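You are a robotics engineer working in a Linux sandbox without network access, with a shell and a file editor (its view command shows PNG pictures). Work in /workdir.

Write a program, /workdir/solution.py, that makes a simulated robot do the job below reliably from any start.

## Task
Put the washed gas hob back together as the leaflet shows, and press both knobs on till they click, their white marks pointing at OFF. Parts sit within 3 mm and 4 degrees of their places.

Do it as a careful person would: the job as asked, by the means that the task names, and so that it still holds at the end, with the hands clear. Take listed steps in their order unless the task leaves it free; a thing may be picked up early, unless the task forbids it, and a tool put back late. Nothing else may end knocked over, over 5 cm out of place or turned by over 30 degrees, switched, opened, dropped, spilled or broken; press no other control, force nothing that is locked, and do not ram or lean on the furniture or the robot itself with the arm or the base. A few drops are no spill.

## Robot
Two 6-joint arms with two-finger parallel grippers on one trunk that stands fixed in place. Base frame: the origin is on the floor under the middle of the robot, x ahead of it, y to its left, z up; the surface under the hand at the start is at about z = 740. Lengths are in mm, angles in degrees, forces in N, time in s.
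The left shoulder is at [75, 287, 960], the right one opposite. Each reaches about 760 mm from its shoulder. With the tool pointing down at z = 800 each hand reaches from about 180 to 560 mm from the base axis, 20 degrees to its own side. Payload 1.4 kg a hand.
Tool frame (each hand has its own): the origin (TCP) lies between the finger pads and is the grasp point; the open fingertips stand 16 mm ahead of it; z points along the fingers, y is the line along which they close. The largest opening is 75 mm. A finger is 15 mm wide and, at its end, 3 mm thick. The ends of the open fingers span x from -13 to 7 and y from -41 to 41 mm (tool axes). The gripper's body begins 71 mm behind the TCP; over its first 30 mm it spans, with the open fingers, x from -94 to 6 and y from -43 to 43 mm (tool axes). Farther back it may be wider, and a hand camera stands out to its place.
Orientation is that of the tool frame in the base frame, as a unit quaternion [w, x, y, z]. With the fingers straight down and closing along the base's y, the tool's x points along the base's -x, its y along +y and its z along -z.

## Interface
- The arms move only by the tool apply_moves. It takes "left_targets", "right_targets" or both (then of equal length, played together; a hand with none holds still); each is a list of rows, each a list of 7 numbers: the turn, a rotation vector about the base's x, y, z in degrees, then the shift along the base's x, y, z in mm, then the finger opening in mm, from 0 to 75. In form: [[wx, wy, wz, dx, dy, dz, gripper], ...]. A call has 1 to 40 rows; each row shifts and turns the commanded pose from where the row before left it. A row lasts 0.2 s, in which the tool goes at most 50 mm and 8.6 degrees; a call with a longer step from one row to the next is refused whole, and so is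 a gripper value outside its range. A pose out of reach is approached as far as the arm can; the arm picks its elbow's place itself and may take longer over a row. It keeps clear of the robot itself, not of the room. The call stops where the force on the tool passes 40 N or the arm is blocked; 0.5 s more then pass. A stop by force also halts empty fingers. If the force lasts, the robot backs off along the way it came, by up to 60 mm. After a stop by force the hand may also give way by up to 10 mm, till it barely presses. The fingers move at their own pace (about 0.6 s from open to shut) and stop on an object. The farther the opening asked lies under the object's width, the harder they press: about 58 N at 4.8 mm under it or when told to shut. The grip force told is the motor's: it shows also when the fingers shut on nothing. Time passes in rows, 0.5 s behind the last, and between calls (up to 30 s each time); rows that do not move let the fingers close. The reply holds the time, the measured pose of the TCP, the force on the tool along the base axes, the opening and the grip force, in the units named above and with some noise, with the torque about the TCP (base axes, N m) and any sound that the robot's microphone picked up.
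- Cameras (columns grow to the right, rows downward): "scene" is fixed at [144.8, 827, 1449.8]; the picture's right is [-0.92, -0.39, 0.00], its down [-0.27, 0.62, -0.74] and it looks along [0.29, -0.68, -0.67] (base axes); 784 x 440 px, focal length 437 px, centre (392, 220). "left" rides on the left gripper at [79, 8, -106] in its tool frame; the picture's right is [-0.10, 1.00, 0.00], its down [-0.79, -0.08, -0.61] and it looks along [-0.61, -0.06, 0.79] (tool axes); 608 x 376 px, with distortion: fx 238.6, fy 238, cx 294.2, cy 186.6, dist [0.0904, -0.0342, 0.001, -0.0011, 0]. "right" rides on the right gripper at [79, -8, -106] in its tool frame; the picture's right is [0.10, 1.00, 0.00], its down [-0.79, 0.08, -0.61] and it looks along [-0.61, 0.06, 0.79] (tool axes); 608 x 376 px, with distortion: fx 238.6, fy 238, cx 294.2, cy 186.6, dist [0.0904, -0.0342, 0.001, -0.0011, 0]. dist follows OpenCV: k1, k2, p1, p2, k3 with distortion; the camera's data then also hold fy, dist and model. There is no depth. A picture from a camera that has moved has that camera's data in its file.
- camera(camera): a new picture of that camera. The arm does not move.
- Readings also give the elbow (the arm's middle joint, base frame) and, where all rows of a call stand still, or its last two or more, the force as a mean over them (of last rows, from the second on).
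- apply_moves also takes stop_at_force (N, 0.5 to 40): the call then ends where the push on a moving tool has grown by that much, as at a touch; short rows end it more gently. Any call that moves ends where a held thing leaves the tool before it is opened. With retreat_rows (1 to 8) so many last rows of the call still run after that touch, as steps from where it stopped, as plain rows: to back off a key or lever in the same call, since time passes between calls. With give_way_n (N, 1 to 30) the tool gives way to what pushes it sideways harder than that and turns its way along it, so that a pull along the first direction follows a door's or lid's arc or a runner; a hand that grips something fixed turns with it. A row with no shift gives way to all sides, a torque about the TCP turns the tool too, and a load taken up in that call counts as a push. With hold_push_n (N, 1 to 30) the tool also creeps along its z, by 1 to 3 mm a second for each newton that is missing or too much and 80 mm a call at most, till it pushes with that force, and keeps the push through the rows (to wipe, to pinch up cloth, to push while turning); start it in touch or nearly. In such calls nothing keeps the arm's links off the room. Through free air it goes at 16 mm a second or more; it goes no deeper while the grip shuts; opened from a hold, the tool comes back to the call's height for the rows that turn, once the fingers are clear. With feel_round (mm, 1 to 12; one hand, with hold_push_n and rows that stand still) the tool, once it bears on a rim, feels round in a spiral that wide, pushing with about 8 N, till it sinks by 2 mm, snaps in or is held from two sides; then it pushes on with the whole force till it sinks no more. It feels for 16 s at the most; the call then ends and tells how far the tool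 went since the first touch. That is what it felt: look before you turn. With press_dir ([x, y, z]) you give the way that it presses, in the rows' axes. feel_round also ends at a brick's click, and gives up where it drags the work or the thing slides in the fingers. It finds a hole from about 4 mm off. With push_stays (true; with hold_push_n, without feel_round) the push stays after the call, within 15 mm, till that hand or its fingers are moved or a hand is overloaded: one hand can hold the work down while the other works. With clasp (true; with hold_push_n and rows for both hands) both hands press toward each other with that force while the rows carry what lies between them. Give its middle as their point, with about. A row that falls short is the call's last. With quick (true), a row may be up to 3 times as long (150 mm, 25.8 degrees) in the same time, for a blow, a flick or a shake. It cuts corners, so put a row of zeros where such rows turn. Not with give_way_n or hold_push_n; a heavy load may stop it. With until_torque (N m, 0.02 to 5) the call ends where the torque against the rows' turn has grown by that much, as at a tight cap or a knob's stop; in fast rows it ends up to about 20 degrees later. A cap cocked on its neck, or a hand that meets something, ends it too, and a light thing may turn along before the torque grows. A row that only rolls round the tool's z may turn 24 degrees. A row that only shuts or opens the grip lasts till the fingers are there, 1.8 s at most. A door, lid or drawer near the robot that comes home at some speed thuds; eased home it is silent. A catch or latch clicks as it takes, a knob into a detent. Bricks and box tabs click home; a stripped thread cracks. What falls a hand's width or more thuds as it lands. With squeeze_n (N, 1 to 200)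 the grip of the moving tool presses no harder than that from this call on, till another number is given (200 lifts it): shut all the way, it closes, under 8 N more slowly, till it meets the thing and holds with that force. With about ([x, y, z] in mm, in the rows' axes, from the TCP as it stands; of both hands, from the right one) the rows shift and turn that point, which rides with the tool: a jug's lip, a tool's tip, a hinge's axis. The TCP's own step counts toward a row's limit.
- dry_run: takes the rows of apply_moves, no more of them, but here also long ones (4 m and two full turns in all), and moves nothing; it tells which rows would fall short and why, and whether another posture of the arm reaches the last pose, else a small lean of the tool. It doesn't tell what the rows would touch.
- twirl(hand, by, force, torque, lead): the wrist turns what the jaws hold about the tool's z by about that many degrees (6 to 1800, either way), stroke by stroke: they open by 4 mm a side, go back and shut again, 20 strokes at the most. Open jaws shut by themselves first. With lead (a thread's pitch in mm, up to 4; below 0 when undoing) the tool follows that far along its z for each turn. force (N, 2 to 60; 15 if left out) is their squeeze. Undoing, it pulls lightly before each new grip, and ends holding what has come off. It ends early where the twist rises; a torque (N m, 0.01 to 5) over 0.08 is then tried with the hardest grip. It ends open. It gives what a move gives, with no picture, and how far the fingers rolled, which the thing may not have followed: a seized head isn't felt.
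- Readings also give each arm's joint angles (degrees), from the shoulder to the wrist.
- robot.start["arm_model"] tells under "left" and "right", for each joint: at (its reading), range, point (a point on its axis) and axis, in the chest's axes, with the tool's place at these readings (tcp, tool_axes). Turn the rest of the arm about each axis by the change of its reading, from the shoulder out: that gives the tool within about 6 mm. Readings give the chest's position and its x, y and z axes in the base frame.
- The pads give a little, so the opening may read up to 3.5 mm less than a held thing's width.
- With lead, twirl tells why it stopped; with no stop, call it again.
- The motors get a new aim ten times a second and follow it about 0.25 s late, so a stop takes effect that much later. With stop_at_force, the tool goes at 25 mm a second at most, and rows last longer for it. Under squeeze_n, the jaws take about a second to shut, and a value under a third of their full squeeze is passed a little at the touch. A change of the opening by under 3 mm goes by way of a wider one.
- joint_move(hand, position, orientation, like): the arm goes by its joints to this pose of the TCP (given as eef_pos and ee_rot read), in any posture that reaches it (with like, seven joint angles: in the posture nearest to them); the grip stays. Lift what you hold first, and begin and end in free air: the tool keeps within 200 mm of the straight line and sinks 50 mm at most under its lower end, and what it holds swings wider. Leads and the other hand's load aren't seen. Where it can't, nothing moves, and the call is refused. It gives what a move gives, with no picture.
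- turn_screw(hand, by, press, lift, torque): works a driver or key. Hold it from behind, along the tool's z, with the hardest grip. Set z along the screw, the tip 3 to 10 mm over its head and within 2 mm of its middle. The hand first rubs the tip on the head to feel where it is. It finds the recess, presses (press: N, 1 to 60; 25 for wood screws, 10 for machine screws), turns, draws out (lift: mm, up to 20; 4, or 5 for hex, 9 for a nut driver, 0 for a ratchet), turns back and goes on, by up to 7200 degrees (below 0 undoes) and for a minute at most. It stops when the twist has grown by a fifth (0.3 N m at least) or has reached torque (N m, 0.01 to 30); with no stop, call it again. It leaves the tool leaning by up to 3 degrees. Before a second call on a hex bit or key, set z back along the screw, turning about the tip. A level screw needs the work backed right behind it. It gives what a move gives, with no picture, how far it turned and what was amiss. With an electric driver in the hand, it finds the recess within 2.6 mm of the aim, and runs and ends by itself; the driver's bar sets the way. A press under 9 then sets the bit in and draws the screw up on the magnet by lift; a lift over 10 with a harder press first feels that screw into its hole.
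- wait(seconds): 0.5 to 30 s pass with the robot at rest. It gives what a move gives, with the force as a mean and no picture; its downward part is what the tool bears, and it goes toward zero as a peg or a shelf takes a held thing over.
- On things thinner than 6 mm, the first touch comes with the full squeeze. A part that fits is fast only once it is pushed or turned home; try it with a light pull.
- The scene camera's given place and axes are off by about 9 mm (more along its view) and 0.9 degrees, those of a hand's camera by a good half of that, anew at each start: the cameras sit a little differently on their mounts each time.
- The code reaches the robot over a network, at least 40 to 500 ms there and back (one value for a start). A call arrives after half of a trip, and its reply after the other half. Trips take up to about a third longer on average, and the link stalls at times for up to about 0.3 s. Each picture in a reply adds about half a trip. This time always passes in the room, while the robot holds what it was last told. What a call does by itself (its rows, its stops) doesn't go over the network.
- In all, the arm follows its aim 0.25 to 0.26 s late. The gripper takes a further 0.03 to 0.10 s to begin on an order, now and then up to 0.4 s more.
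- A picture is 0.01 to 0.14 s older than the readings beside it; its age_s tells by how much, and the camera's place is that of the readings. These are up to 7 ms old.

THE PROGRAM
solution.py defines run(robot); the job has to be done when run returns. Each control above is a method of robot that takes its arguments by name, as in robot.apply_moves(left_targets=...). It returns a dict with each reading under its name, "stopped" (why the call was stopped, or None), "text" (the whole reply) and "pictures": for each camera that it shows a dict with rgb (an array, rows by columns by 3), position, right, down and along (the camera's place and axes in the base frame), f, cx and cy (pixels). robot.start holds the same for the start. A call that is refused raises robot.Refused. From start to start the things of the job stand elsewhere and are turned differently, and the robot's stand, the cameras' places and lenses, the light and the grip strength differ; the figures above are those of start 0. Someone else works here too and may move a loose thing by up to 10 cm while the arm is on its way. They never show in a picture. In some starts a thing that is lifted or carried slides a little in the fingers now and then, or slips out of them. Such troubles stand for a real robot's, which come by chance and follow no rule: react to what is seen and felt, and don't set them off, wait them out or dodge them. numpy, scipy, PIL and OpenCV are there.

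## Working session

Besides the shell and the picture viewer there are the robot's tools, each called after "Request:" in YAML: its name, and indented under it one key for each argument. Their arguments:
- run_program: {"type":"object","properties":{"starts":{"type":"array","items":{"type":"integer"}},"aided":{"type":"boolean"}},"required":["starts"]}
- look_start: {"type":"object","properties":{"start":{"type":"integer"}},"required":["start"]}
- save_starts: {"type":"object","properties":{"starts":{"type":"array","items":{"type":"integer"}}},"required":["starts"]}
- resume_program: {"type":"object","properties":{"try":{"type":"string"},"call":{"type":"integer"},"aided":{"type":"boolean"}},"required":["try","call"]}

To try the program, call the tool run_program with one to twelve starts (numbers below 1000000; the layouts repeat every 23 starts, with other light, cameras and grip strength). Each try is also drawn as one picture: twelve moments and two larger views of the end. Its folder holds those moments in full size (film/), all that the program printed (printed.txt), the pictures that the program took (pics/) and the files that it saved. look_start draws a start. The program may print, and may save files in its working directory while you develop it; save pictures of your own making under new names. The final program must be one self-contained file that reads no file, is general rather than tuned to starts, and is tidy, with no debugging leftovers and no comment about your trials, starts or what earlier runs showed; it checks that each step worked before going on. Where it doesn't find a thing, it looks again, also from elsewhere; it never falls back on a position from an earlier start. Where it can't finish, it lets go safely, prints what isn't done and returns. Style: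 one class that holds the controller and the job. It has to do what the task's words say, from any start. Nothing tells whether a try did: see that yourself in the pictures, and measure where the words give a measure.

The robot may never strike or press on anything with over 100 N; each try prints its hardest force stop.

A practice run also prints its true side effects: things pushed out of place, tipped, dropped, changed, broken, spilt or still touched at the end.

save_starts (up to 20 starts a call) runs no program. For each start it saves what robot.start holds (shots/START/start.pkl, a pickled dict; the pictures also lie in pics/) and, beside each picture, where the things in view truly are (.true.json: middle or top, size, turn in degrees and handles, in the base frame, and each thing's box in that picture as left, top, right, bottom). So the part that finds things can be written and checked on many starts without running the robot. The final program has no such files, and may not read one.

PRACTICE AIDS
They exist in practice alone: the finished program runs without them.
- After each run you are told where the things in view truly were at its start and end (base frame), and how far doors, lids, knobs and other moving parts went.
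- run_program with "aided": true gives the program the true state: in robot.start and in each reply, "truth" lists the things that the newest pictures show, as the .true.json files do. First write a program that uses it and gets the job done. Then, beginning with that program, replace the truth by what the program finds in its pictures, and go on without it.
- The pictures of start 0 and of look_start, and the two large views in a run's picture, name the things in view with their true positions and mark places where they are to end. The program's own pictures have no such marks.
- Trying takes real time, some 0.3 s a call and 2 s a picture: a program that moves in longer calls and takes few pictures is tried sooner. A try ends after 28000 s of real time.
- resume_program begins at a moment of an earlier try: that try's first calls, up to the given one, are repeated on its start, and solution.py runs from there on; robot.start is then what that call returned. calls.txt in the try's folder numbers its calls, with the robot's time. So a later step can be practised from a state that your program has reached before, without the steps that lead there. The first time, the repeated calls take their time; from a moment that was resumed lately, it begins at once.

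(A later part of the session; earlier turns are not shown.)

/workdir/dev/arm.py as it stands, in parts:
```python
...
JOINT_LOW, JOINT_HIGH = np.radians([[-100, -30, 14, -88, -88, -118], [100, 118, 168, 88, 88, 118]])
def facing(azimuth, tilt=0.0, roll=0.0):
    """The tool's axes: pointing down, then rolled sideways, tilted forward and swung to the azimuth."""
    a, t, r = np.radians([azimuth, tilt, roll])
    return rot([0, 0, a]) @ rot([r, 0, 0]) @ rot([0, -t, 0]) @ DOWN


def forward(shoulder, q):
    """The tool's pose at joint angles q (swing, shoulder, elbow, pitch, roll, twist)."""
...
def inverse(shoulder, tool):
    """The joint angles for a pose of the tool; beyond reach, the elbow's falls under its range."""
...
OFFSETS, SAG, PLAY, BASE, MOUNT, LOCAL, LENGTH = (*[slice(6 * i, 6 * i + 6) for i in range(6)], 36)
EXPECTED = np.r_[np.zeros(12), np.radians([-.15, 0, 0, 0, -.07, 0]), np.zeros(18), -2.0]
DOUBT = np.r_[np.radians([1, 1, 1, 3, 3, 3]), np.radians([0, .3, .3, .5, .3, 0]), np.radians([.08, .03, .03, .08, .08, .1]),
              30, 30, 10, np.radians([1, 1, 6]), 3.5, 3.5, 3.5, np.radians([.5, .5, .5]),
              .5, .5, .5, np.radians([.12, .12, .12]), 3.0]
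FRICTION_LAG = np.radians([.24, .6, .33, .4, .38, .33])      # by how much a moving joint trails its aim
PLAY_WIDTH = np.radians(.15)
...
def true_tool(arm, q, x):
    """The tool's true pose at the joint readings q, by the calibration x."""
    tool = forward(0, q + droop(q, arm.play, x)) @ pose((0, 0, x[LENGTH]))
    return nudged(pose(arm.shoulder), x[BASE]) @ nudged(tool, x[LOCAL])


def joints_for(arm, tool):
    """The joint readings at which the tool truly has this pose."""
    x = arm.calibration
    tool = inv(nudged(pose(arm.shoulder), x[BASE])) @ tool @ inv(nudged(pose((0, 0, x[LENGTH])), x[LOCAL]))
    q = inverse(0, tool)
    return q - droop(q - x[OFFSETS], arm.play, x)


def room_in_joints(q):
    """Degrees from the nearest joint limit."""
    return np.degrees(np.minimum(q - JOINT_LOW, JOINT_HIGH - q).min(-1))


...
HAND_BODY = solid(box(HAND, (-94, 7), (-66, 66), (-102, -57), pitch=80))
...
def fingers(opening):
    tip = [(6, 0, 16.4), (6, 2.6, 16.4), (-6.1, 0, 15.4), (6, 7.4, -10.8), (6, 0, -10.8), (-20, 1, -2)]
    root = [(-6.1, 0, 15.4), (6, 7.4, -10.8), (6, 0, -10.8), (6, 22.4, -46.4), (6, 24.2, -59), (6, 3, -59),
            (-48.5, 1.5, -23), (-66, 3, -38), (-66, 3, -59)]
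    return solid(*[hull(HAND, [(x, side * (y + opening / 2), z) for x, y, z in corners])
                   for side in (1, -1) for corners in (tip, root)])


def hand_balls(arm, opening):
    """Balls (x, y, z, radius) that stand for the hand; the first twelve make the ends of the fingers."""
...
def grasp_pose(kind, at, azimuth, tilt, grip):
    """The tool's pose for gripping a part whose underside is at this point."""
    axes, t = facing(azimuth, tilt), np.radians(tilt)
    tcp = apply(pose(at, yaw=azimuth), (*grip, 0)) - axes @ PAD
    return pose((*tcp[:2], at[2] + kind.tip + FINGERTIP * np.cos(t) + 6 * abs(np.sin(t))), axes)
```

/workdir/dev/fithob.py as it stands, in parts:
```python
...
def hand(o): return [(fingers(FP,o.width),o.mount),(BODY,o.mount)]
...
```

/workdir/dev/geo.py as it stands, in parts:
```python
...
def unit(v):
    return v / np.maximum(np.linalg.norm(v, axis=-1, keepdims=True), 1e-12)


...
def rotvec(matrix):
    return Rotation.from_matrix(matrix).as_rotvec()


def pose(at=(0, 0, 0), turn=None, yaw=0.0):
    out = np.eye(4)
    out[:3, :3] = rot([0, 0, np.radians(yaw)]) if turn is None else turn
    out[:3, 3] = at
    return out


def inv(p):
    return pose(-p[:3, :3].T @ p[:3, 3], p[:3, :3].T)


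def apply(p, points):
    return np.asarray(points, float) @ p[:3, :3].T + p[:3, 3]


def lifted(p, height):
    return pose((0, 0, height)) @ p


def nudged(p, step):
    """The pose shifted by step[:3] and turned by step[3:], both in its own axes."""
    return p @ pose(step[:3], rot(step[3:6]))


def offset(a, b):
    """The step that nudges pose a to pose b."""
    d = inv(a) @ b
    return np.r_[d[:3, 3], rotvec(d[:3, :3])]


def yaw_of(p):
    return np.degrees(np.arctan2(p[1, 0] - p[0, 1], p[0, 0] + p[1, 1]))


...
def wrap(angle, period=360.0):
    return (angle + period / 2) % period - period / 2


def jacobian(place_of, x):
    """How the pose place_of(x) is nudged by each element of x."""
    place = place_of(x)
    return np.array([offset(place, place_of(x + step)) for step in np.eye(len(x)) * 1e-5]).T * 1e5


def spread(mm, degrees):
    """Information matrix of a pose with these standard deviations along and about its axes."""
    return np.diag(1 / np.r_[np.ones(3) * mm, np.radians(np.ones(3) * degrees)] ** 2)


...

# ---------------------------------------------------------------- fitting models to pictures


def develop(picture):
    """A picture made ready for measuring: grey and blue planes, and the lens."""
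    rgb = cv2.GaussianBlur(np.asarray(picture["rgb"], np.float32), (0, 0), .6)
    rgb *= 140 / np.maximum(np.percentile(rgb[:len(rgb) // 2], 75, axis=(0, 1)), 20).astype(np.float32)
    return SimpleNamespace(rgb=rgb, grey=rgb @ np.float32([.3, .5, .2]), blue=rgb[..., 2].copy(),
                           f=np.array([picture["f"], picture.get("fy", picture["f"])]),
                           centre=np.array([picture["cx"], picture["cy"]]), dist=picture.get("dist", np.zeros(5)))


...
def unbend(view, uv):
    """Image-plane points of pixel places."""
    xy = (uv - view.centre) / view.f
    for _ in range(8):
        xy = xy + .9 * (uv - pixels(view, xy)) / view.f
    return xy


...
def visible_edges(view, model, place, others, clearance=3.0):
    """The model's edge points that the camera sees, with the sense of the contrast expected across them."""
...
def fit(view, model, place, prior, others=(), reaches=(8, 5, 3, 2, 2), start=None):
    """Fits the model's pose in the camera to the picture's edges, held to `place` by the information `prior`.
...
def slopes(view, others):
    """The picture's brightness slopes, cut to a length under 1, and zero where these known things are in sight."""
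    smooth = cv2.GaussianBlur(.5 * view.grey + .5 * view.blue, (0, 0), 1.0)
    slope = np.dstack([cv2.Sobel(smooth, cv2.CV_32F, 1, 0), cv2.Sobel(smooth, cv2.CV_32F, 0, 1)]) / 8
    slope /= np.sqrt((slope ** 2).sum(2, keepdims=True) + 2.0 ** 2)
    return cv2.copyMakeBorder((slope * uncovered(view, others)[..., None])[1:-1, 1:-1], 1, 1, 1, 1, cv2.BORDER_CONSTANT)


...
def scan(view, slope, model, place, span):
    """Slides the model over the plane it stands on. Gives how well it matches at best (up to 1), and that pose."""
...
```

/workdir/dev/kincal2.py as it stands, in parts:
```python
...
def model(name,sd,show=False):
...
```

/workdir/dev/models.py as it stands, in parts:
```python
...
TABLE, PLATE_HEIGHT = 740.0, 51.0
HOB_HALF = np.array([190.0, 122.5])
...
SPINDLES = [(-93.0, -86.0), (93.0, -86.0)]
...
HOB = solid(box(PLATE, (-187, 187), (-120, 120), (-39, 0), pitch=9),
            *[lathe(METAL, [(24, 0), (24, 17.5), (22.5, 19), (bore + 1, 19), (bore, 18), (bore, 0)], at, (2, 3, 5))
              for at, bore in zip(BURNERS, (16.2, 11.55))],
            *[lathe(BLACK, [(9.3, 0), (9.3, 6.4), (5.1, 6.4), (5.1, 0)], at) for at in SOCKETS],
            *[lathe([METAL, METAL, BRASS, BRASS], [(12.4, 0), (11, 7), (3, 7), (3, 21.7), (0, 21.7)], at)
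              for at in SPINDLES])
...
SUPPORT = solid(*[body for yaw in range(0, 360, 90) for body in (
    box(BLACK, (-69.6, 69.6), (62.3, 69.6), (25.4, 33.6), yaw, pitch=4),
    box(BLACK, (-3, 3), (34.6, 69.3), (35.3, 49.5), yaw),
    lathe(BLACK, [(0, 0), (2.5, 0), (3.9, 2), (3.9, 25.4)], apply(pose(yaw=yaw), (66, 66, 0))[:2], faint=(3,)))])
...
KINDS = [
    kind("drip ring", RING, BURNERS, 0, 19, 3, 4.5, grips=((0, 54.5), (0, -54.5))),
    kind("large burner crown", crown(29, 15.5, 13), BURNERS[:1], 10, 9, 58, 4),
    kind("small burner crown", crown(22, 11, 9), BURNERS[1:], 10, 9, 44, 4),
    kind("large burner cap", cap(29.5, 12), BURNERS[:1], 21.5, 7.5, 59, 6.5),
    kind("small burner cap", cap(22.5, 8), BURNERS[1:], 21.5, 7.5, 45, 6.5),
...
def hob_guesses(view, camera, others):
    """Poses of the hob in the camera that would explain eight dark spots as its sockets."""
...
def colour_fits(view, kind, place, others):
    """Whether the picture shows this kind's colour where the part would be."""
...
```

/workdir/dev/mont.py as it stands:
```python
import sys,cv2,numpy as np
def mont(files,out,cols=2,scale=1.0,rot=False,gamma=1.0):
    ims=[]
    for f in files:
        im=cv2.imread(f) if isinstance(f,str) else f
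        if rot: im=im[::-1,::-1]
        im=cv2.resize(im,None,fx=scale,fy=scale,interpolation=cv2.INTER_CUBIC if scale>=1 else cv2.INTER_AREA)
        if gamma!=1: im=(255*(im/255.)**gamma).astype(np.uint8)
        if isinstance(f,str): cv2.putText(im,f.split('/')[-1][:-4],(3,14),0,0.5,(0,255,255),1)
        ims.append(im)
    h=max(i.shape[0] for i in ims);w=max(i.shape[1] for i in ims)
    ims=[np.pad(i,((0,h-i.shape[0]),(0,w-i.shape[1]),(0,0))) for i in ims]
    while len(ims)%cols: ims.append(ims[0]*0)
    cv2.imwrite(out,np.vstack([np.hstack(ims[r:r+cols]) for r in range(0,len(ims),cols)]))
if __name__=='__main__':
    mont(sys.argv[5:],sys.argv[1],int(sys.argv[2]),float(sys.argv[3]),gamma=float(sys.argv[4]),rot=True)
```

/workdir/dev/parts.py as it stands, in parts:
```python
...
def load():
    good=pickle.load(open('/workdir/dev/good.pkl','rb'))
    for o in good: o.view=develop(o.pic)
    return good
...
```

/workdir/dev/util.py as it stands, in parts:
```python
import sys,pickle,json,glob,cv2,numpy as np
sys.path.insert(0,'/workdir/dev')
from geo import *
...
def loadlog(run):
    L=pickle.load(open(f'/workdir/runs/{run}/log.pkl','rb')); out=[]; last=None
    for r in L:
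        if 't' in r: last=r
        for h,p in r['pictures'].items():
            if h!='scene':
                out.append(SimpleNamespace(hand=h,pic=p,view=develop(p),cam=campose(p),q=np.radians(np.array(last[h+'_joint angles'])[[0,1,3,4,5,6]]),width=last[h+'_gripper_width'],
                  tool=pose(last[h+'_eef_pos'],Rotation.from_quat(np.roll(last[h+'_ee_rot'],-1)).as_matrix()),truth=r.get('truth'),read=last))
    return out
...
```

```bash
cd /workdir; cat > dev/job.py <<'E'
from arm import *
from models import *
# ---------------------------------------------------------------- the controller and the job

BEARINGS = np.arange(0, 360, 10)
TILTS = (0, 10, 20, 27, 34, 40, 45, 50, 55, 60)
FREE_SIGHT = unit(np.array([0, -.36, 1]))       # a line of sight that the fingers leave free
ON_TABLE = spread((5, 5, 1.5), (.7, .7, 8))


class HobAssembly:
    """Puts the hob together. A step that goes wrong raises RuntimeError, and its part is tried anew."""

    def __init__(self, robot):
        self.robot = robot
        self.arms = [self.new_arm("left", 1), self.new_arm("right", -1)]
        self.hob = None         # the hob's pose; all other poses are measured against it
        self.front = None       # the same, turned so that its y points away from the robot
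        self.parts = []
        self.spots = []         # places on the table where a part has lain

    def new_arm(self, name, side):
        arm = SimpleNamespace(name=name, side=side, shoulder=np.array([60.0, 300 * side, 960]), opening=75, load=None,
                              calibration=EXPECTED.copy(), doubt=np.diag(DOUBT ** 2), sightings=0,
                              play=np.zeros(6), slack=np.zeros(6), parked=False)
        arm.q = arm.aim = self.joints_in(self.robot.start, arm)
        arm.width = self.robot.start[name + "_gripper_width"]
        arm.last_look = forward(arm.shoulder, arm.q)
        arm.mount = inv(arm.last_look) @ camera_pose(self.robot.start["pictures"][name])
        return arm

    # ------------------------------------------------------------ moving

    @staticmethod
    def joints_in(reply, arm):
        """The arm's joint angles in a reply, sharpened by the finer reading of the tool's position."""
        a = reply[arm.name + "_joint angles"]
        q = np.radians([-arm.side * a[0], a[1], a[3], a[4], arm.side * (a[5] - 90), arm.side * a[6]])
        miss = apply(inv(forward(arm.shoulder, q)), reply[arm.name + "_eef_pos"])
        return q + np.linalg.pinv(jacobian(lambda angles: forward(0, angles), q)[:3], .1) @ miss

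    @staticmethod
    def note_joints(arm, q):
        arm.play, arm.q = np.clip(arm.play + (q - arm.q) / PLAY_WIDTH, -1, 1), q

    def tool(self, arm):
        return true_tool(arm, arm.q, arm.calibration)

    def send(self, arm, rows, **options):
        """Plays rows of turns and shifts on one arm and takes in the readings."""
        rows = [[*map(float, row), float(arm.opening)] for row in rows]
        reply = self.robot.apply_moves(**{arm.name + "_targets": rows}, **options)
        self.note_joints(arm, self.joints_in(reply, arm))
        arm.width, arm.parked = reply[arm.name + "_gripper_width"], False
        trouble = reply["stopped"] or next((key for key in reply if "hand out of reach" in key), None)
        if trouble or options:
            arm.aim, arm.slack = arm.q, np.zeros(6)
        if trouble and not options:
            raise RuntimeError(f"the {arm.name} arm was stopped: {trouble}")
        return reply

    def set_fingers(self, arm, opening):
        arm.opening = opening
        self.send(arm, np.zeros((2, 6)))

    def drive(self, arm, waypoints, pace=24):
        """Moves by the joints through the waypoints. Each joint is aimed ahead by its friction and its play."""
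        aims, slack = [arm.aim], arm.slack
        for i, goal in enumerate(waypoints):
            step = goal - arm.q
            sense = np.sign(step) * (np.abs(step) > STILL)
            step = np.abs(sense) * (step - arm.calibration[PLAY] * (sense - arm.play))
            taut = np.where(sense == 0, slack, sense * FRICTION_LAG)
            start, slack, end = aims[-1] + taut - slack, taut, arm.q + step
            way = [forward(0, start + share * step) for share in np.linspace(0, 1, 7)]
            count = int(6 * max(max(np.linalg.norm(d[:3]) / pace, np.linalg.norm(d[3:]) / np.radians(pace / 5.5))
                                for d in map(offset, way, way[1:]))) + 1
            aims += [start + step * (1 - np.cos(np.pi * k / count)) / 2 for k in range(1, count + 1)]
            if i < len(waypoints) - 1:
                self.note_joints(arm, end)
        poses = [forward(0, aim) for aim in aims + aims[-1:]]
        rows = [[*np.degrees(rotvec(b[:3, :3] @ a[:3, :3].T)), *(b - a)[:3, 3]] for a, b in zip(poses, poses[1:])]
        for first in range(0, len(rows), 40):
            self.send(arm, rows[first:first + 40])
        arm.aim, arm.slack = aims[-1], np.clip(slack + end - arm.q, -FRICTION_LAG, FRICTION_LAG)

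    def settle(self, arm, goal, within, tries=3):
        """Brings the tool straight to a pose nearby, to within so many millimetres if the friction allows it."""
        for _ in range(tries):
            self.drive(arm, [self.reachable(arm, goal)], pace=8)
            if np.linalg.norm(offset(self.tool(arm), goal)[:3]) < within:
                break

    def reachable(self, arm, tool):
        """Joint angles for this pose, or for one drawn back toward the shoulder as far as the arm needs."""
        back = unit((arm.shoulder - tool[:3, 3]) * [1, 1, 0])
        for distance in range(0, 400, 4):
            q = joints_for(arm, pose(back * distance) @ tool)
            if q[2] > JOINT_LOW[2] + np.radians(6):
                break
        return np.clip(q, JOINT_LOW + np.radians(3), JOINT_HIGH - np.radians(3))

    def travel(self, arm, goal):
        """Goes up, across and down to a pose, no higher than needed to keep clear of everything."""
        for other in self.arms:
            if other is not arm and not other.parked and self.hob is not None:
                self.park(other)
        self.cross(arm, goal)

    def cross(self, arm, goal):
        start, ways = self.tool(arm), []
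        for height in np.arange(min(start[2, 3], goal[2, 3]), max(start[2, 3], goal[2, 3], 1000) + 1, 12):
            a, b = (self.reachable(arm, lifted(p, max(height - p[2, 3], 0))) for p in (start, goal))
            tools = [true_tool(arm, a + share * (b - a), arm.calibration) for share in np.linspace(0, 1, 25)]
            ways.append((self.clearance(arm, tools, max(arm.width, arm.opening)).min(), a, b))
            if ways[-1][0] > 18:
                break
        _, a, b = max(ways, key=lambda way: way[0])
        self.drive(arm, [a, b, self.reachable(arm, goal)], pace=24 if arm.load is None else 18)

    def park(self, arm):
        middle = 0 if self.hob is None else self.hob[1, 3] / 2
        self.cross(arm, pose((290, middle + 350 * arm.side, 1010), facing(0, 15)))
        arm.parked = True

    def clearance(self, arm, tools, opening, gripped=None):
        """For each pose of the tool, the gap between the hand with its load and all else but the part to be gripped."""
        tools, balls = np.array(tools), hand_balls(arm, opening)
        if self.hob is None:
            return np.full(len(tools), np.inf)
        if arm.load is not None:
            points = apply(arm.grip, arm.load.kind.model.points[::5])
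            balls = np.vstack([balls, np.c_[points, np.zeros(len(points))]])
        p = np.einsum("nij,kj->nki", tools[:, :3, :3], balls[:, :3]) + tools[:, None, :3, 3]
        x, y, z = np.moveaxis(apply(inv(self.front), p), -1, 0)
        if gripped is not None:
            z[:, :12] += 14     # fingertips are meant to come close to what the part lies on
        other = self.arms[arm is self.arms[0]]
        things = [apply(self.hob, HOB.points[HOB.points[:, 2] > 8]), apply(self.tool(other), HAND_BODY.points)]
        things += [apply(part.place, part.kind.model.points) for part in self.parts
                   if part is not gripped and part is not arm.load]
        outside = np.maximum([np.abs(x) - HOB_HALF[0], np.abs(y) - HOB_HALF[1], z], 0)
        leaflet = np.maximum(.87 * (HOB_HALF[1] - y) + .5 * (z + PLATE_HEIGHT), np.abs(x) - 270)
        trunk = np.hypot(p[..., 0], p[..., 1]) - 110
        gaps = np.min([z + PLATE_HEIGHT, np.linalg.norm(outside, axis=0), leaflet, trunk, 600 - np.abs(x),
                       cKDTree(np.vstack(things)).query(p, distance_upper_bound=80)[0]], axis=0)
        return (gaps - balls[:, 3]).min(1)

    def strain(self, arm, tools, opening, gripped=None):
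        """What speaks against each of these poses: joints near their limits and things near the hand."""
        q = np.array([joints_for(arm, lifted(tool, 15)) for tool in tools])
        room, gap = room_in_joints(q), np.zeros(len(q))
        if (room > 8).any():
            gap[room > 8] = self.clearance(arm, np.array(tools)[room > 8], opening, gripped)
        cost = (np.maximum(30 - room, 0) / 12) ** 2 + (np.maximum(16 - gap, 0) / 6) ** 2
        return np.where(gap > 1, cost + (q[:, 4] / .8) ** 2 + (q[:, 5] / 1.5) ** 2 + (q[:, 0] / 1.5) ** 2, np.inf)

    # ------------------------------------------------------------ seeing

    def look(self, arm):
        """Takes a picture with the hand's camera and calibrates the arm on what it shows of the hob."""
        picture = self.robot.camera(camera=arm.name)["pictures"][arm.name]
        view, tool = develop(picture), camera_pose(picture) @ inv(arm.mount)
        view.arm, view.q = arm, inverse(arm.shoulder, tool)
        moved = offset(arm.last_look, tool)
        fade = np.ones(len(DOUBT))
        fade[LOCAL] = .85 * np.exp(-np.linalg.norm(moved[:3]) / 80 - np.linalg.norm(moved[3:]) / .3)
        arm.calibration, arm.last_look = arm.calibration * fade, tool
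        arm.doubt = arm.doubt * np.outer(fade, fade) + np.diag(DOUBT ** 2 * (1 - fade ** 2))
        self.place_camera(view)
        if arm.sightings < 6 and arm.width > 70:
            self.calibrate_on_fingers(view)
        self.calibrate_on_hob(view)
        return view

    @staticmethod
    def camera_at(view, x):
        return true_tool(view.arm, view.q, x) @ nudged(view.arm.mount, x[MOUNT])

    def place_camera(self, view):
        arm = view.arm
        view.camera, view.tool = self.camera_at(view, arm.calibration), inv(nudged(arm.mount, arm.calibration[MOUNT]))
        view.hand = [(fingers(round(arm.width * 2) / 2), view.tool), (HAND_BODY, view.tool)]

    def scenery(self, view, but=None, hob=True):
        """The known things in a picture, with their poses in the camera."""
        arm, things = view.arm, list(view.hand)
        if hob:
            things.append((HOB, inv(view.camera) @ self.hob))
        for part in self.parts:
            if part is not but:
                things.append((part.kind.model, view.tool @ arm.grip if part is arm.load else inv(view.camera) @ part.place))
        return things

    @staticmethod
    def expectation(arm, place_of):
        """A pose that depends on the calibration, and the information matrix of that forecast."""
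        rates = jacobian(place_of, arm.calibration)
        return place_of(arm.calibration), np.linalg.inv(rates @ arm.doubt @ rates.T)

    def learn(self, view, place_of, found, trust=1.0):
        """A Kalman update of the arm's calibration by a pose found in the picture."""
        arm, x, info = view.arm, view.arm.calibration, found.info * trust
        for _ in range(2):
            rates = jacobian(place_of, x)
            spreads = rates @ arm.doubt @ rates.T
            miss = offset(place_of(x), found.place) + rates @ (x - arm.calibration)
            x = arm.calibration + arm.doubt @ rates.T @ np.linalg.solve(spreads, miss)
        doubt = arm.doubt - arm.doubt @ rates.T @ np.linalg.solve(np.eye(6) + info @ spreads, info) @ rates @ arm.doubt
        arm.calibration, arm.doubt = x, (doubt + doubt.T) / 2
        self.place_camera(view)

    def calibrate_on_fingers(self, view):
        def tool_in_camera(x):
            return inv(nudged(view.arm.mount, x[MOUNT]))
        place, prior = self.expectation(view.arm, tool_in_camera)
        reaches = (16, 10, 6, 4, 3, 2) if view.arm.sightings < 2 else (6, 4, 3, 2)
        found = fit(view, view.hand[0][0], place, prior, view.hand[1:], reaches)
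        if found.share > .5:
            self.learn(view, tool_in_camera, found, trust=.3)

    def calibrate_on_hob(self, view):
        def hob_in_camera(x):
            return inv(self.camera_at(view, x)) @ self.hob
        arm, others = view.arm, self.scenery(view, hob=False)
        if self.hob is None and not self.discover_hob(view):
            return
        place, prior = self.expectation(arm, hob_in_camera)
        found = fit(view, HOB, place, prior, others, (4, 3, 2, 2) if arm.sightings > 5 else (9, 6, 4, 3, 2, 2))
        if found.share < .7 and arm.sightings < 6:
            tries = [fit(view, HOB, place, prior, others, start=guess) for guess in hob_guesses(view, view.camera, others)
                     if np.linalg.norm(offset(place, guess)[3:]) < .5]
            found = max([found, *tries], key=lambda f: f.share * min(f.count, 150))
        view.hob = found
        if found.share > .55 and found.count > (25 if arm.sightings > 5 else 100):
            self.learn(view, hob_in_camera, found)
            arm.sightings += 1

    def discover_hob(self, view):
        tries = [fit(view, HOB, guess, spread(20, 6), view.hand) for guess in hob_guesses(view, view.camera, view.hand)]
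        tries = [found for found in tries if found.share > .65 and found.count > 100]
        if tries:
            seen = view.camera @ max(tries, key=lambda found: found.share).place
            self.hob = pose((*seen[:2, 3], TABLE + PLATE_HEIGHT), yaw=yaw_of(seen))
            self.front = self.hob @ pose(yaw=0 if self.hob[0, 1] > 0 else 180)
        return bool(tries)

    def look_at(self, arm, point, distance=300, swing=0, tilt=12):
        """Takes a picture of a point from a pose that suits the arm, swung round the point by about so many degrees."""
        outward = np.degrees(np.arctan2(*(point - arm.shoulder)[1::-1]))
        choices = np.array([(a, t) for a in range(-50, 51, 10) for t in range(-16, 57, 8)])
        tools = [pose(point, facing(outward + a, t)) @ pose(-apply(arm.mount, FREE_SIGHT * distance)) for a, t in choices]
        costs = self.strain(arm, tools, 120) / 3 + (((choices - [swing, tilt]) / [14, 10]) ** 2).sum(1)
        if np.isinf(costs.min()):
            return None
        arm.opening = 75
        self.travel(arm, tools[costs.argmin()])
        return self.look(arm)

    def find_hob(self):
        """Lets each arm look for the hob, and then see it from several sides to learn its own errors."""
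        for arm in self.arms:
            self.park(arm)
        for arm in self.arms:
            for x, y, azimuth, tilt in ((390, 120, -15, 27), (470, 130, -15, 35), (320, 130, -10, 15), (430, 20, -20, 30),
                                        (400, 240, -25, 30), (520, 100, -15, 42)):
                if not arm.sightings:
                    self.travel(arm, pose((x, y * arm.side, 1010), facing(azimuth * arm.side, tilt)))
                    self.look(arm)
            if not arm.sightings:
                raise RuntimeError("the hob is not to be seen")
            views = [self.look_at(arm, apply(self.front, (x * -arm.side, y, z)), distance, swing * arm.side, tilt)
                     for x, y, z, distance, swing, tilt in SURVEY]
            self.collect([view for view in views if view], KINDS)

    def examine(self, view, kind, place, others, prior=ON_TABLE):
        """Fits a part near this pose in the camera; the result's quality is 0 where it can't be that part."""
        found = fit(view, kind.model, place, prior, others, (5, 3, 2, 2))
        whole = len(visible_edges(view, kind.model, found.place, ()).points)
        found.quality = 0.0
        if found.count >= 20 and (kind.model is SUPPORT or colour_fits(view, kind, found.place, others)):
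            found.quality = found.share * min(found.seen / whole / .7, 1)
        return found

    def sight(self, view, slope, kind, place, span, others):
        """Looks for a part within span of this pose in the camera, turned in any way."""
        turns = {0: [0], 90: range(-40, 50, 10), 360: range(0, 360, 45)}[kind.period]
        score, place = max((scan(view, slope, kind.model, place @ pose(yaw=turn), span) for turn in turns),
                           key=lambda result: result[0])
        if score < .25:
            return SimpleNamespace(place=place, quality=0.0)
        if kind.period == 360:
            place = max((scan(view, slope, kind.model, place @ pose(yaw=turn), 6) for turn in range(0, 360, 12)),
                        key=lambda result: result[0])[1]
        return self.examine(view, kind, place, others)

    def sightings(self, view, kind, level):
        """All places on a level plane where the picture seems to show a part of this kind."""
        others = self.scenery(view, hob=level == TABLE)
        slope, eye = slopes(view, others), view.camera[:3, 3]
        uv = np.array([(u, v) for u in range(44, view.grey.shape[1], 87) for v in range(40, view.grey.shape[0] - 80, 70)])
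        for ray in np.c_[unbend(view, uv), np.ones(len(uv))] @ view.camera[:3, :3].T:
            at = eye + ray * (eye[2] - level) / max(-ray[2], .01)
            distance = np.linalg.norm(at - eye)
            if distance < 520:
                found = self.sight(view, slope, kind, inv(view.camera) @ pose(at), .16 * distance ** 2 / (eye[2] - level), others)
                place = view.camera @ found.place
                x, y = apply(inv(self.front), place[:3, 3])[:2]
                on_hob = (np.abs([x, y]) < HOB_HALF).all()
                if found.quality > .5 and abs(x) < 580 and y < (280 if abs(x) > 200 else 125) and on_hob == (level > TABLE):
                    yield SimpleNamespace(kind=kind, place=place, seat=None,
                                          quality=found.quality - np.linalg.norm(found.place[:3, 3]) / 3000)

    def collect(self, views, kinds, levels=(TABLE,)):
        """Adds the parts that these pictures show and that aren't known yet."""
        seen = [part for view in views for kind in kinds if self.missing(kind) for level in levels
                for part in self.sightings(view, kind, level)]
        for part in sorted(seen, key=lambda part: -part.quality):
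            if self.missing(part.kind) and self.is_free(part.kind, part.place, share=.7):
                self.parts.append(part)

    def missing(self, kind):
        return len(kind.seats) - sum(part.kind is kind for part in self.parts)

    def is_free(self, kind, place, but=None, share=1.0):
        return all(np.linalg.norm((part.place - place)[:2, 3]) > share * (min(part.kind.radius, 75) + min(kind.radius, 75))
                   for part in self.parts if part is not but and part.seat is None)

    def search(self, kind, near=None):
        """Looks for a missing part: first round its last place, then everywhere from several sides."""
        points = [] if near is None else [(near, 0), (near, 30), (near, -30)]
        points += [(apply(self.front, (x * side, y, z)), swing * side)
                   for swing in (0, 25) for side in (1, -1) for x, y, z, *_ in SURVEY[2:]]
        for point, swing in points:
            view = self.look_at(min(self.arms, key=lambda arm: np.linalg.norm(arm.shoulder - point)), point, 300, swing)
            if view:
                self.collect([view], [kind], (TABLE, TABLE + PLATE_HEIGHT))
            if not self.missing(kind):
                return
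        raise RuntimeError(f"a {kind.name} is not to be found")

    def track(self, view, part, span=10):
        """Measures a lying part anew. One that has gone is forgotten, so that it is searched for."""
        others, place = self.scenery(view, but=part), inv(view.camera) @ part.place
        found = self.examine(view, part.kind, place, others)
        if found.quality < .6:
            again = self.sight(view, slopes(view, view.hand), part.kind, place, span, others)
            found = max(found, again, key=lambda f: f.quality)
        if found.quality < .35:
            self.parts = [other for other in self.parts if other is not part]
            self.lost_at = part.place[:3, 3]
            raise RuntimeError(f"the {part.kind.name} is not where it was")
        part.place = view.camera @ found.place

    def track_load(self, view):
        """Measures how the held part sits in the fingers."""
        arm, part = view.arm, view.arm.load
        others = self.scenery(view, but=part)
        found = self.examine(view, part.kind, view.tool @ arm.grip, others, spread(.7, 1))
        if found.quality < .55:
            again = self.examine(view, part.kind, view.tool @ arm.grip, others, spread(4, 8))
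            found = max(found, again, key=lambda f: f.quality)
        if found.quality > .3:
            arm.grip = inv(view.tool) @ found.place
        return found

    # ------------------------------------------------------------ planning

    def grasp_costs(self, part, place, any_bearing=False):
        """The strain of each grasp of the part at this place, by arm, grip, tilt and bearing."""
        kind = part.kind
        costs = np.full((2, len(kind.grips), len(TILTS), len(BEARINGS)), np.inf)
        for a, arm in enumerate(self.arms):
            outward = np.degrees(np.arctan2(*(place[:3, 3] - arm.shoulder)[1::-1]))
            usable = np.abs(wrap(yaw_of(place) + BEARINGS - outward)) < 110
            if kind.period == 90 and not any_bearing:
                usable &= BEARINGS % 90 == 0
            for g, grip in enumerate(kind.grips):
                tools = [grasp_pose(kind, place[:3, 3], yaw_of(place) + bearing, tilt, grip)
                         for tilt in TILTS for bearing in BEARINGS[usable]]
                costs[a, g][:, usable] = self.strain(arm, tools, kind.opening, part).reshape(len(TILTS), -1)
        return costs + ((np.array(TILTS)[:, None] - 12) / 35) ** 2

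    def plan(self, part, seat):
        """Chooses the grasp and the part's next pose: its seat, or a spot from which it can be gripped better."""
        kind, count = part.kind, len(BEARINGS)
        turned = (np.arange(count)[:, None] + np.arange(count)) % count

        def carries(start, end):
            return start[..., None] + end[..., turned]      # by arm, grip, tilt, bearing and turn

        still_to_turn = np.where(BEARINGS % (kind.period or 10) == 0, 0, np.inf)
        here, there = self.grasp_costs(part, part.place), self.grasp_costs(part, seat)
        options = [(carries(here, there) + still_to_turn, seat)]
        if options[0][0].min() > RELAY_COST + 2:
            spots = [place for radius, place in self.spots if radius > kind.radius - 15] + [part.place]
            spots += [self.hob @ pose((0, SPINDLES[0][1], 0))] * int(kind.radius < 35)
            for spot in spots:
                if self.is_free(kind, spot, but=part, share=1.2) or spot is part.place:
                    spot = pose(spot[:3, 3])
                    between = self.grasp_costs(part, spot, any_bearing=True)
                    onward = (carries(between, there).min((0, 1, 2, 3)) + still_to_turn[turned]).min(1)
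                    options.append((carries(here, between) + onward + RELAY_COST, spot))
        costs, site = min(options, key=lambda option: option[0].min())
        if np.isinf(costs.min()):
            raise RuntimeError(f"no grasp brings the {kind.name} to its place")
        a, g, t, b, turn = np.unravel_index(costs.argmin(), costs.shape)
        return SimpleNamespace(arm=self.arms[a], grip=kind.grips[g], tilt=TILTS[t], bearing=BEARINGS[b], cost=costs.min(),
                               target=site @ pose(yaw=BEARINGS[turn]), final=site is seat)

    # ------------------------------------------------------------ handling

    def pick(self, part, plan):
        arm, kind, planned = plan.arm, part.kind, part.place

        def grasp(height=0.0):
            return lifted(grasp_pose(kind, part.place[:3, 3], yaw_of(part.place) + plan.bearing, plan.tilt, plan.grip), height)

        over = kind.height - kind.tip
        arm.opening = kind.opening
        self.travel(arm, grasp(over + 28))
        self.track(self.look(arm), part, span=25)
        if np.linalg.norm(offset(planned, part.place)[:3]) > 20 or abs(wrap(yaw_of(part.place) - yaw_of(planned))) > 12:
            raise RuntimeError(f"the {kind.name} lies elsewhere than planned")
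        self.settle(arm, grasp(over + 8), 2)
        self.settle(arm, grasp(), 1.5, tries=2)
        for _ in range(3):
            self.track(self.look(arm), part)
            if np.abs((self.tool(arm) - grasp())[:3, 3] / [2, 2, 1.3]).max() < 1:
                break
            self.settle(arm, grasp(), 1, tries=2)
        self.set_fingers(arm, 0)
        if not -4.5 < arm.width - kind.width < 3:
            raise RuntimeError(f"the fingers closed to {arm.width} mm on the {kind.name}")
        arm.load, arm.grip = part, inv(self.tool(arm)) @ part.place
        arm.grip[1, 3] = (inv(grasp()) @ part.place)[1, 3]
        self.spots.append((kind.radius, part.place))
        self.drive(arm, [self.reachable(arm, lifted(self.tool(arm), 25))], pace=8)

    def holding(self, arm, target, height):
        """The tool's pose that puts the held part so high over its target."""
        return lifted(target, height) @ inv(arm.grip)

    def miss(self, arm, target):
        """How far the held part is from its target: sideways, and above it."""
        d = (self.tool(arm) @ arm.grip - target)[:3, 3]
        return np.hypot(*d[:2]), d[2]

    def line_up(self, arm, target, height):
        """Brings the held part over its target, looking at both after each correction."""
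        for step in range(6):
            self.track_load(self.look(arm))
            sideways, above = self.miss(arm, target)
            if sideways < .6 + .1 * step and above < height + 3:
                return
            self.settle(arm, self.holding(arm, target, height + 5 * (sideways > 3)), .6)

    def put(self, part, plan):
        arm, kind, target = plan.arm, part.kind, plan.target
        engage = kind.engage if plan.final else 3
        self.travel(arm, self.holding(arm, target, engage + 20))
        for attempt in range(3):
            self.line_up(arm, target, engage + 3)
            self.settle(arm, self.holding(arm, target, -1), 1.5, tries=2)
            self.track_load(self.look(arm))
            if self.miss(arm, target)[1] < 2.5:
                break
            self.settle(arm, self.holding(arm, target, engage + 5), 2)
        self.release(arm)

    def release(self, arm):
        part = arm.load
        part.place, arm.load = self.tool(arm) @ arm.grip, None
        self.set_fingers(arm, min(part.kind.width + 14, 75))
        self.drive(arm, [self.reachable(arm, lifted(self.tool(arm), part.kind.height - part.kind.tip + 25))], pace=8)

    def is_seated(self, arm, part, target):
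        view = self.look(arm)
        found = self.examine(view, part.kind, inv(view.camera) @ target, self.scenery(view, but=part), spread(2, 3))
        part.place = view.camera @ found.place
        d = offset(target, part.place)
        return found.quality > .4 and np.linalg.norm(d[:3]) < 2.5 and np.degrees(np.linalg.norm(d[3:])) < 3.5

    # ------------------------------------------------------------ the job

    def install(self, kind, index):
        seat = self.hob @ kind.seats[index]
        for attempt in range(4):
            try:
                if self.missing(kind):
                    self.search(kind, self.lost_at)
                loose = [part for part in self.parts if part.kind is kind and part.seat is None]
                part = max(loose, key=lambda part: apply(inv(self.hob), part.place[:3, 3])[0] * kind.seats[index][0, 3])
                plan = self.plan(part, seat)
                self.pick(part, plan)
                self.put(part, plan)
                if plan.final:
                    self.is_seated(plan.arm, part, plan.target)
                    part.seat = index
                    return
            except RuntimeError as trouble:
                print(trouble)
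                for arm in self.arms:
                    if arm.load is not None:
                        self.release(arm)
                    elif arm.opening == 0:
                        self.set_fingers(arm, kind.opening)

    def run(self):
        self.lost_at = None
        self.find_hob()
        for kind in KINDS:
            for index in range(len(kind.seats)):
                self.install(kind, index)
        for arm in self.arms:
            self.park(arm)


def run(robot):
    HobAssembly(robot).run()
E
python - <<'E'
s=open('/workdir/dev/job.py').read()
s=s.replace('''ON_TABLE = spread((5, 5, 1.5), (.7, .7, 8))
''','''ON_TABLE = spread((5, 5, 1.5), (.7, .7, 8))
STILL = np.radians([.04, .04, .05, .08, .1, .3])        # joint steps too small to bother with
RELAY_COST = 5.0

# What each arm looks at first: a point (outward, away, up from the hob's middle), distance, swing and tilt.
SURVEY = [(20, 0, 0, 270, -25, 25), (70, -20, 0, 230, 25, 35), (40, -40, 0, 260, 0, 10),
          (110, -200, -50, 310, 0, 5), (340, -180, -50, 310, 0, 5), (330, 50, -50, 310, -15, 15)]
''')
open('/workdir/dev/job.py','w').write(s)
s=open('/workdir/dev/geo.py').read()
s=s.replace('''def develop(picture):''','''def camera_pose(picture):
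    u, _, vt = np.linalg.svd(np.array([picture["right"], picture["down"], picture["along"]]).T)
    return pose(picture["position"], u @ vt)


def develop(picture):''')
open('/workdir/dev/geo.py','w').write(s)
E
cat > dev/debug.py <<'E'
"""Development wrapper: logs, overlays, checkpoints."""
import sys,pickle,time,traceback,os,json
sys.path.insert(0,'/workdir/dev')
import job
from job import *
from util import draw
np.set_printoptions(precision=1,suppress=True,linewidth=200)
class Spy:
    def __init__(s,robot): s.r=robot; s.n=0; s.start=robot.start; s.Refused=robot.Refused; s.truth=None; s.t=0; s.last=None; s.log=None
    def __getattr__(s,k):
        f=getattr(s.r,k)
        def g(**a):
            r=f(**a); s.n+=1; s.truth=r.get('truth') or s.truth; s.t=r.get('t',s.t)
            if k=='camera': s.pic=r['pictures'][a['camera']]
            else:
                s.last=r
                ex=[l for l in r['text'].split('\n') if not l.startswith(('t:','left_','right_','chest','left joints','right joints'))]
                if ex and s.log: s.log('  REPLY',ex)
            return r
        return g
def d6(a,b):
    d=offset(a,b); return '[%.1f %.1f %.1f | %.1f %.1f %.1f]'%(*d[:3],*np.degrees(d[3:]))
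class Dbg(HobAssembly):
    KEEP=True
    def __init__(s,robot):
        s.f=open('log.txt','w'); s.t0=time.time(); s.nv=0; s.rec=[]; os.makedirs('v',exist_ok=True); s.quiet=False
        robot=Spy(robot); robot.log=s.log; super().__init__(robot)
    def log(s,*a): print('%d %.0f'%(s.robot.n,s.robot.t),*a,file=s.f,flush=True)
    def look(s,arm):
        x0=arm.calibration.copy(); v=super().look(arm); s.nv+=1; v.n=s.nv; s.view=v
        h=getattr(v,'hob',None)
        inn=d6(true_tool(arm,v.q,x0),true_tool(arm,v.q,arm.calibration))
        s.log('look',v.n,arm.name,'hob',h and '%.2f %d'%(h.share,h.count),'innov',inn)
        if s.KEEP:
            cv2.imwrite('v/%03d.png'%v.n,np.asarray(s.robot.pic['rgb'])[...,::-1])
            pickle.dump(dict(lens={k:w for k,w in s.robot.pic.items() if k!='rgb'},camera=v.camera,tool=v.tool,width=arm.width,hob=s.hob,arm=arm.name,q=v.q,play=arm.play,truth=s.robot.truth,
                parts=[(KINDS.index(p.kind) if False else [k.name for k in KINDS].index(p.kind.name),v.camera@v.tool@arm.grip if p is arm.load else p.place,p is arm.load,p.seat) for p in s.parts]),open('v/%03d.pkl'%v.n,'wb'))
        return v
    def settle(s,arm,goal,within,tries=3):
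        s.goal=goal; s.errs=[(s.tool(arm)-goal)[:3,3]]; super().settle(arm,goal,within,tries); s.log('  settle',*s.errs); s.goal=None
    def drive(s,arm,*a,**k):
        super().drive(arm,*a,**k)
        if getattr(s,'goal',None) is not None: s.errs.append((s.tool(arm)-s.goal)[:3,3])
    def cross(s,arm,goal):
        super().cross(arm,goal); s.log('  cross',arm.name,goal[:3,3],'err',(s.tool(arm)-goal)[:3,3])
    def set_fingers(s,arm,o):
        a=s.tool(arm); super().set_fingers(arm,o); s.log('  fingers',o,arm.width,'moved',(s.tool(arm)-a)[:3,3])
    def examine(s,view,kind,place,others,*a):
        f=super().examine(view,kind,place,others,*a)
        if not s.quiet: s.log('  examine',kind.name,'q %.2f share %.2f n %d'%(f.quality,f.share,f.count),d6(place,f.place))
        return f
    def collect(s,*a,**k):
        s.quiet=True; t=time.time(); n=len(s.parts); super().collect(*a,**k); s.quiet=False
        for p in s.parts[n:]: s.log('  found',p.kind.name,p.place[:3,3],'yaw %.0f q %.2f'%(yaw_of(p.place),p.quality))
        s.log('collect %.1fs'%(time.time()-t),'missing',[k.name for k in KINDS if s.missing(k)])
    def plan(s,part,seat):
        t=time.time(); p=super().plan(part,seat)
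        s.log('PLAN',part.kind.name,p.arm.name,'grip',p.grip,'tilt',p.tilt,'az %.0f -> %.0f'%(wrap(yaw_of(part.place)+p.bearing),wrap(yaw_of(p.target)+p.bearing)),'cost %.1f'%p.cost,'final' if p.final else 'RELAY',p.target[:3,3],'%.1fs'%(time.time()-t)); return p
    def miss(s,arm,target):
        r=super().miss(arm,target); s.log('  miss',d6(target,s.tool(arm)@arm.grip),'F',np.array(s.robot.last[arm.name+'_ft_force'])); return r
    def is_seated(s,arm,part,target):
        r=super().is_seated(arm,part,target); s.log('SEATED',part.kind.name,r,d6(target,part.place)); return r
    def install(s,kind,index):
        s.save(); s.log('INSTALL',kind.name,index)
        if s.stop is not None and kind.name==s.stop: raise KeyboardInterrupt
        return super().install(kind,index)
    def save(s):
        names=[k.name for k in KINDS]
        st=dict(arms=[{k:v for k,v in vars(a).items()} for a in s.arms],parts=[{**vars(p),'kind':names.index(p.kind.name)} for p in s.parts],hob=s.hob,front=s.front,spots=s.spots)
        if all(a.load is None for a in s.arms): pickle.dump(st,open('v/state%d.pkl'%s.robot.n,'wb'))
    def restore(s,path,n):
        st=pickle.load(open(path,'rb')); s.robot.n=n
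        s.arms=[SimpleNamespace(**a) for a in st['arms']]; s.parts=[SimpleNamespace(**{**p,'kind':KINDS[p['kind']]}) for p in st['parts']]
        s.hob,s.front,s.spots=st['hob'],st['front'],st['spots']
def run(robot,stop=None):
    d=Dbg(robot); d.stop=stop
    try: d.run()
    except KeyboardInterrupt: pass
    except Exception: d.log(traceback.format_exc()); print(traceback.format_exc()[-600:])
    d.log('END real %.0fs'%(time.time()-d.t0))
    for a in d.arms: d.log(a.name,np.degrees(a.calibration[:18]).round(2).tolist(),a.calibration[18:21],np.degrees(a.calibration[21:24]),a.calibration[24:27],a.calibration[36])
E
cat > solution.py <<'E'
import sys; sys.path.insert(0,'/workdir/dev')
import debug
def run(robot): debug.run(robot,stop='drip ring')
E
cat > /tmp/t.py <<'E'
import sys,time; sys.path.insert(0,'/workdir/dev')
from job import *
import pickle
n=0
for s in range(25):
    d=pickle.load(open(f'/workdir/shots/{s}/start.pkl','rb'))
    class R: start=d
    J=HobAssembly(R); out=[]
    for arm in J.arms:
        J.hob=None
        J.robot.camera=lambda camera:d
        t=time.time(); v=J.look(arm); h=getattr(v,'hob',None)
        out.append((J.hob[:2,3].round().tolist(),round(yaw_of(J.hob)),round(h.share,2),int(h.count)) if h else None)
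    print(s,out,round(time.time()-t,1))
E
python /tmp/t.py
```

```text
0 [([485.0, 104.0], -89, np.float64(0.91), 624), None] 0.8
1 [None, None] 1.1
2 [([566.0, -74.0], -89, np.float64(0.88), 538), None] 1.2
3 [([487.0, 15.0], -96, np.float64(0.88), 567), None] 1.1
4 [([473.0, -23.0], -88, np.float64(0.9), 579), ([477.0, -33.0], -88, np.float64(0.89), 700)] 1.8
5 [None, None] 1.2
6 [([540.0, 19.0], -87, np.float64(0.89), 487), ([549.0, 21.0], -88, np.float64(0.93), 505)] 1.3
7 [None, ([452.0, -33.0], -94, np.float64(0.88), 763)] 1.5
8 [None, None] 1.2
9 [None, None] 1.2
10 [None, ([497.0, 41.0], -81, np.float64(0.94), 652)] 1.2
11 [([561.0, 25.0], -93, np.float64(0.82), 475), None] 1.2
12 [None, None] 1.1
13 [([589.0, -61.0], -85, np.float64(0.92), 522), None] 1.1
14 [None, None] 1.1
15 [None, None] 1.2
16 [([567.0, -32.0], -92, np.float64(0.96), 521), ([589.0, -26.0], -92, np.float64(0.93), 521)] 1.0
17 [([420.0, 72.0], -84, np.float64(0.89), 754), ([415.0, 94.0], -87, np.float64(0.75), 667)] 1.1
18 [None, None] 0.8
19 [([502.0, 80.0], -92, np.float64(0.92), 693), ([510.0, 76.0], -89, np.float64(0.9), 655)] 1.1
20 [([476.0, -9.0], -89, np.float64(0.89), 519), None] 0.8
21 [None, None] 0.9
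22 [None, ([513.0, -15.0], -86, np.float64(0.94), 682)] 1.1
23 [None, ([480.0, 101.0], -90, np.float64(0.93), 665)] 0.9
24 [None, None] 0.9
```

Request:
run_program:
  starts: [3,21]
  aided: true

```text
start 3: the program ran to its end; ended at 93 s after 31 calls; force stops 0; side effects: none; picture: runs/008_start3/film.png
truly, at the start (base frame, mm): gas hob middle [492.0, 12.0, 776.0], turned -95.0 degrees; drip ring middle [441.0, 365.0, 748.0], turned -48.0 degrees; large burner crown middle [267.0, -249.0, 749.0], turned -94.0 degrees; large burner cap middle [275.0, 190.0, 748.0], turned -79.0 degrees; pan support middle [632.0, 351.0, 765.0], turned 159.0 degrees; knob bezel middle [291.0, 15.0, 744.0], turned -83.0 degrees; drip ring middle [301.0, -388.0, 748.0], turned 165.0 degrees; small burner crown middle [303.0, 304.0, 749.0], turned 151.0 degrees; small burner cap middle [264.0, -162.0, 748.0], turned -105.0 degrees; pan support middle [502.0, -358.0, 765.0], turned -121.0 degrees; knob bezel middle [303.0, -51.0, 744.0], turned -105.0 degrees; hob knob middle [280.0, 89.0, 755.0], turned 78.0 degrees; hob knob middle [342.0, -278.0, 755.0], turned -45.0 degrees; potato middle [480.0, 790.0, 937.0], turned 90.0 degrees
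truly, at the end (base frame, mm): gas hob middle [492.0, 12.0, 776.0], turned -95.0 degrees; drip ring middle [441.0, 365.0, 748.0], turned -48.0 degrees; large burner crown middle [267.0, -249.0, 749.0], turned -94.0 degrees; large burner cap middle [275.0, 190.0, 748.0], turned -79.0 degrees; pan support middle [632.0, 351.0, 765.0], turned 159.0 degrees; knob bezel middle [291.0, 15.0, 744.0], turned -83.0 degrees; drip ring middle [301.0, -388.0, 748.0], turned 165.0 degrees; small burner crown middle [303.0, 304.0, 749.0], turned 151.0 degrees; small burner cap middle [264.0, -162.0, 748.0], turned -105.0 degrees; pan support middle [502.0, -358.0, 765.0], turned -121.0 degrees; knob bezel middle [303.0, -51.0, 744.0], turned -105.0 degrees; hob knob middle [280.0, 89.0, 755.0], turned 78.0 degrees; hob knob middle [342.0, -278.0, 755.0], turned -45.0 degrees

start 21: the program ran to its end; ended at 101 s after 37 calls; force stops 0; side effects: none; picture: runs/008_start21/film.png
truly, at the start (base frame, mm): gas hob middle [658.0, 2.0, 776.0], turned -89.0 degrees; drip ring middle [432.0, 414.0, 748.0], turned -73.0 degrees; large burner crown middle [424.0, -235.0, 749.0], turned -92.0 degrees; large burner cap middle [449.0, 202.0, 748.0], turned -81.0 degrees; pan support middle [641.0, 328.0, 765.0], turned 61.0 degrees; knob bezel middle [430.0, 67.0, 744.0], turned -129.0 degrees; drip ring middle [541.0, -367.0, 748.0], turned -82.0 degrees; small burner crown middle [463.0, 293.0, 749.0], turned 97.0 degrees; small burner cap middle [489.0, -122.0, 748.0], turned -96.0 degrees; pan support middle [718.0, -318.0, 765.0], turned -21.0 degrees; knob bezel middle [402.0, -58.0, 744.0], turned 108.0 degrees; hob knob middle [467.0, -30.0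, 755.0], turned -96.0 degrees; hob knob middle [579.0, -261.0, 755.0], turned -135.0 degrees
truly, at the end (base frame, mm): gas hob middle [658.0, 2.0, 776.0], turned -89.0 degrees; drip ring middle [432.0, 414.0, 748.0], turned -73.0 degrees; large burner crown middle [424.0, -235.0, 749.0], turned -92.0 degrees; large burner cap middle [449.0, 202.0, 748.0], turned -81.0 degrees; pan support middle [641.0, 328.0, 765.0], turned 61.0 degrees; knob bezel middle [430.0, 67.0, 744.0], turned -129.0 degrees; drip ring middle [541.0, -367.0, 748.0], turned -82.0 degrees; small burner crown middle [463.0, 293.0, 749.0], turned 97.0 degrees; small burner cap middle [489.0, -122.0, 748.0], turned -96.0 degrees; pan support middle [718.0, -318.0, 765.0], turned -21.0 degrees; knob bezel middle [402.0, -58.0, 744.0], turned 108.0 degrees; hob knob middle [467.0, -30.0, 755.0], turned -96.0 degrees; hob knob middle [579.0, -261.0, 755.0], turned -135.0 degrees
```

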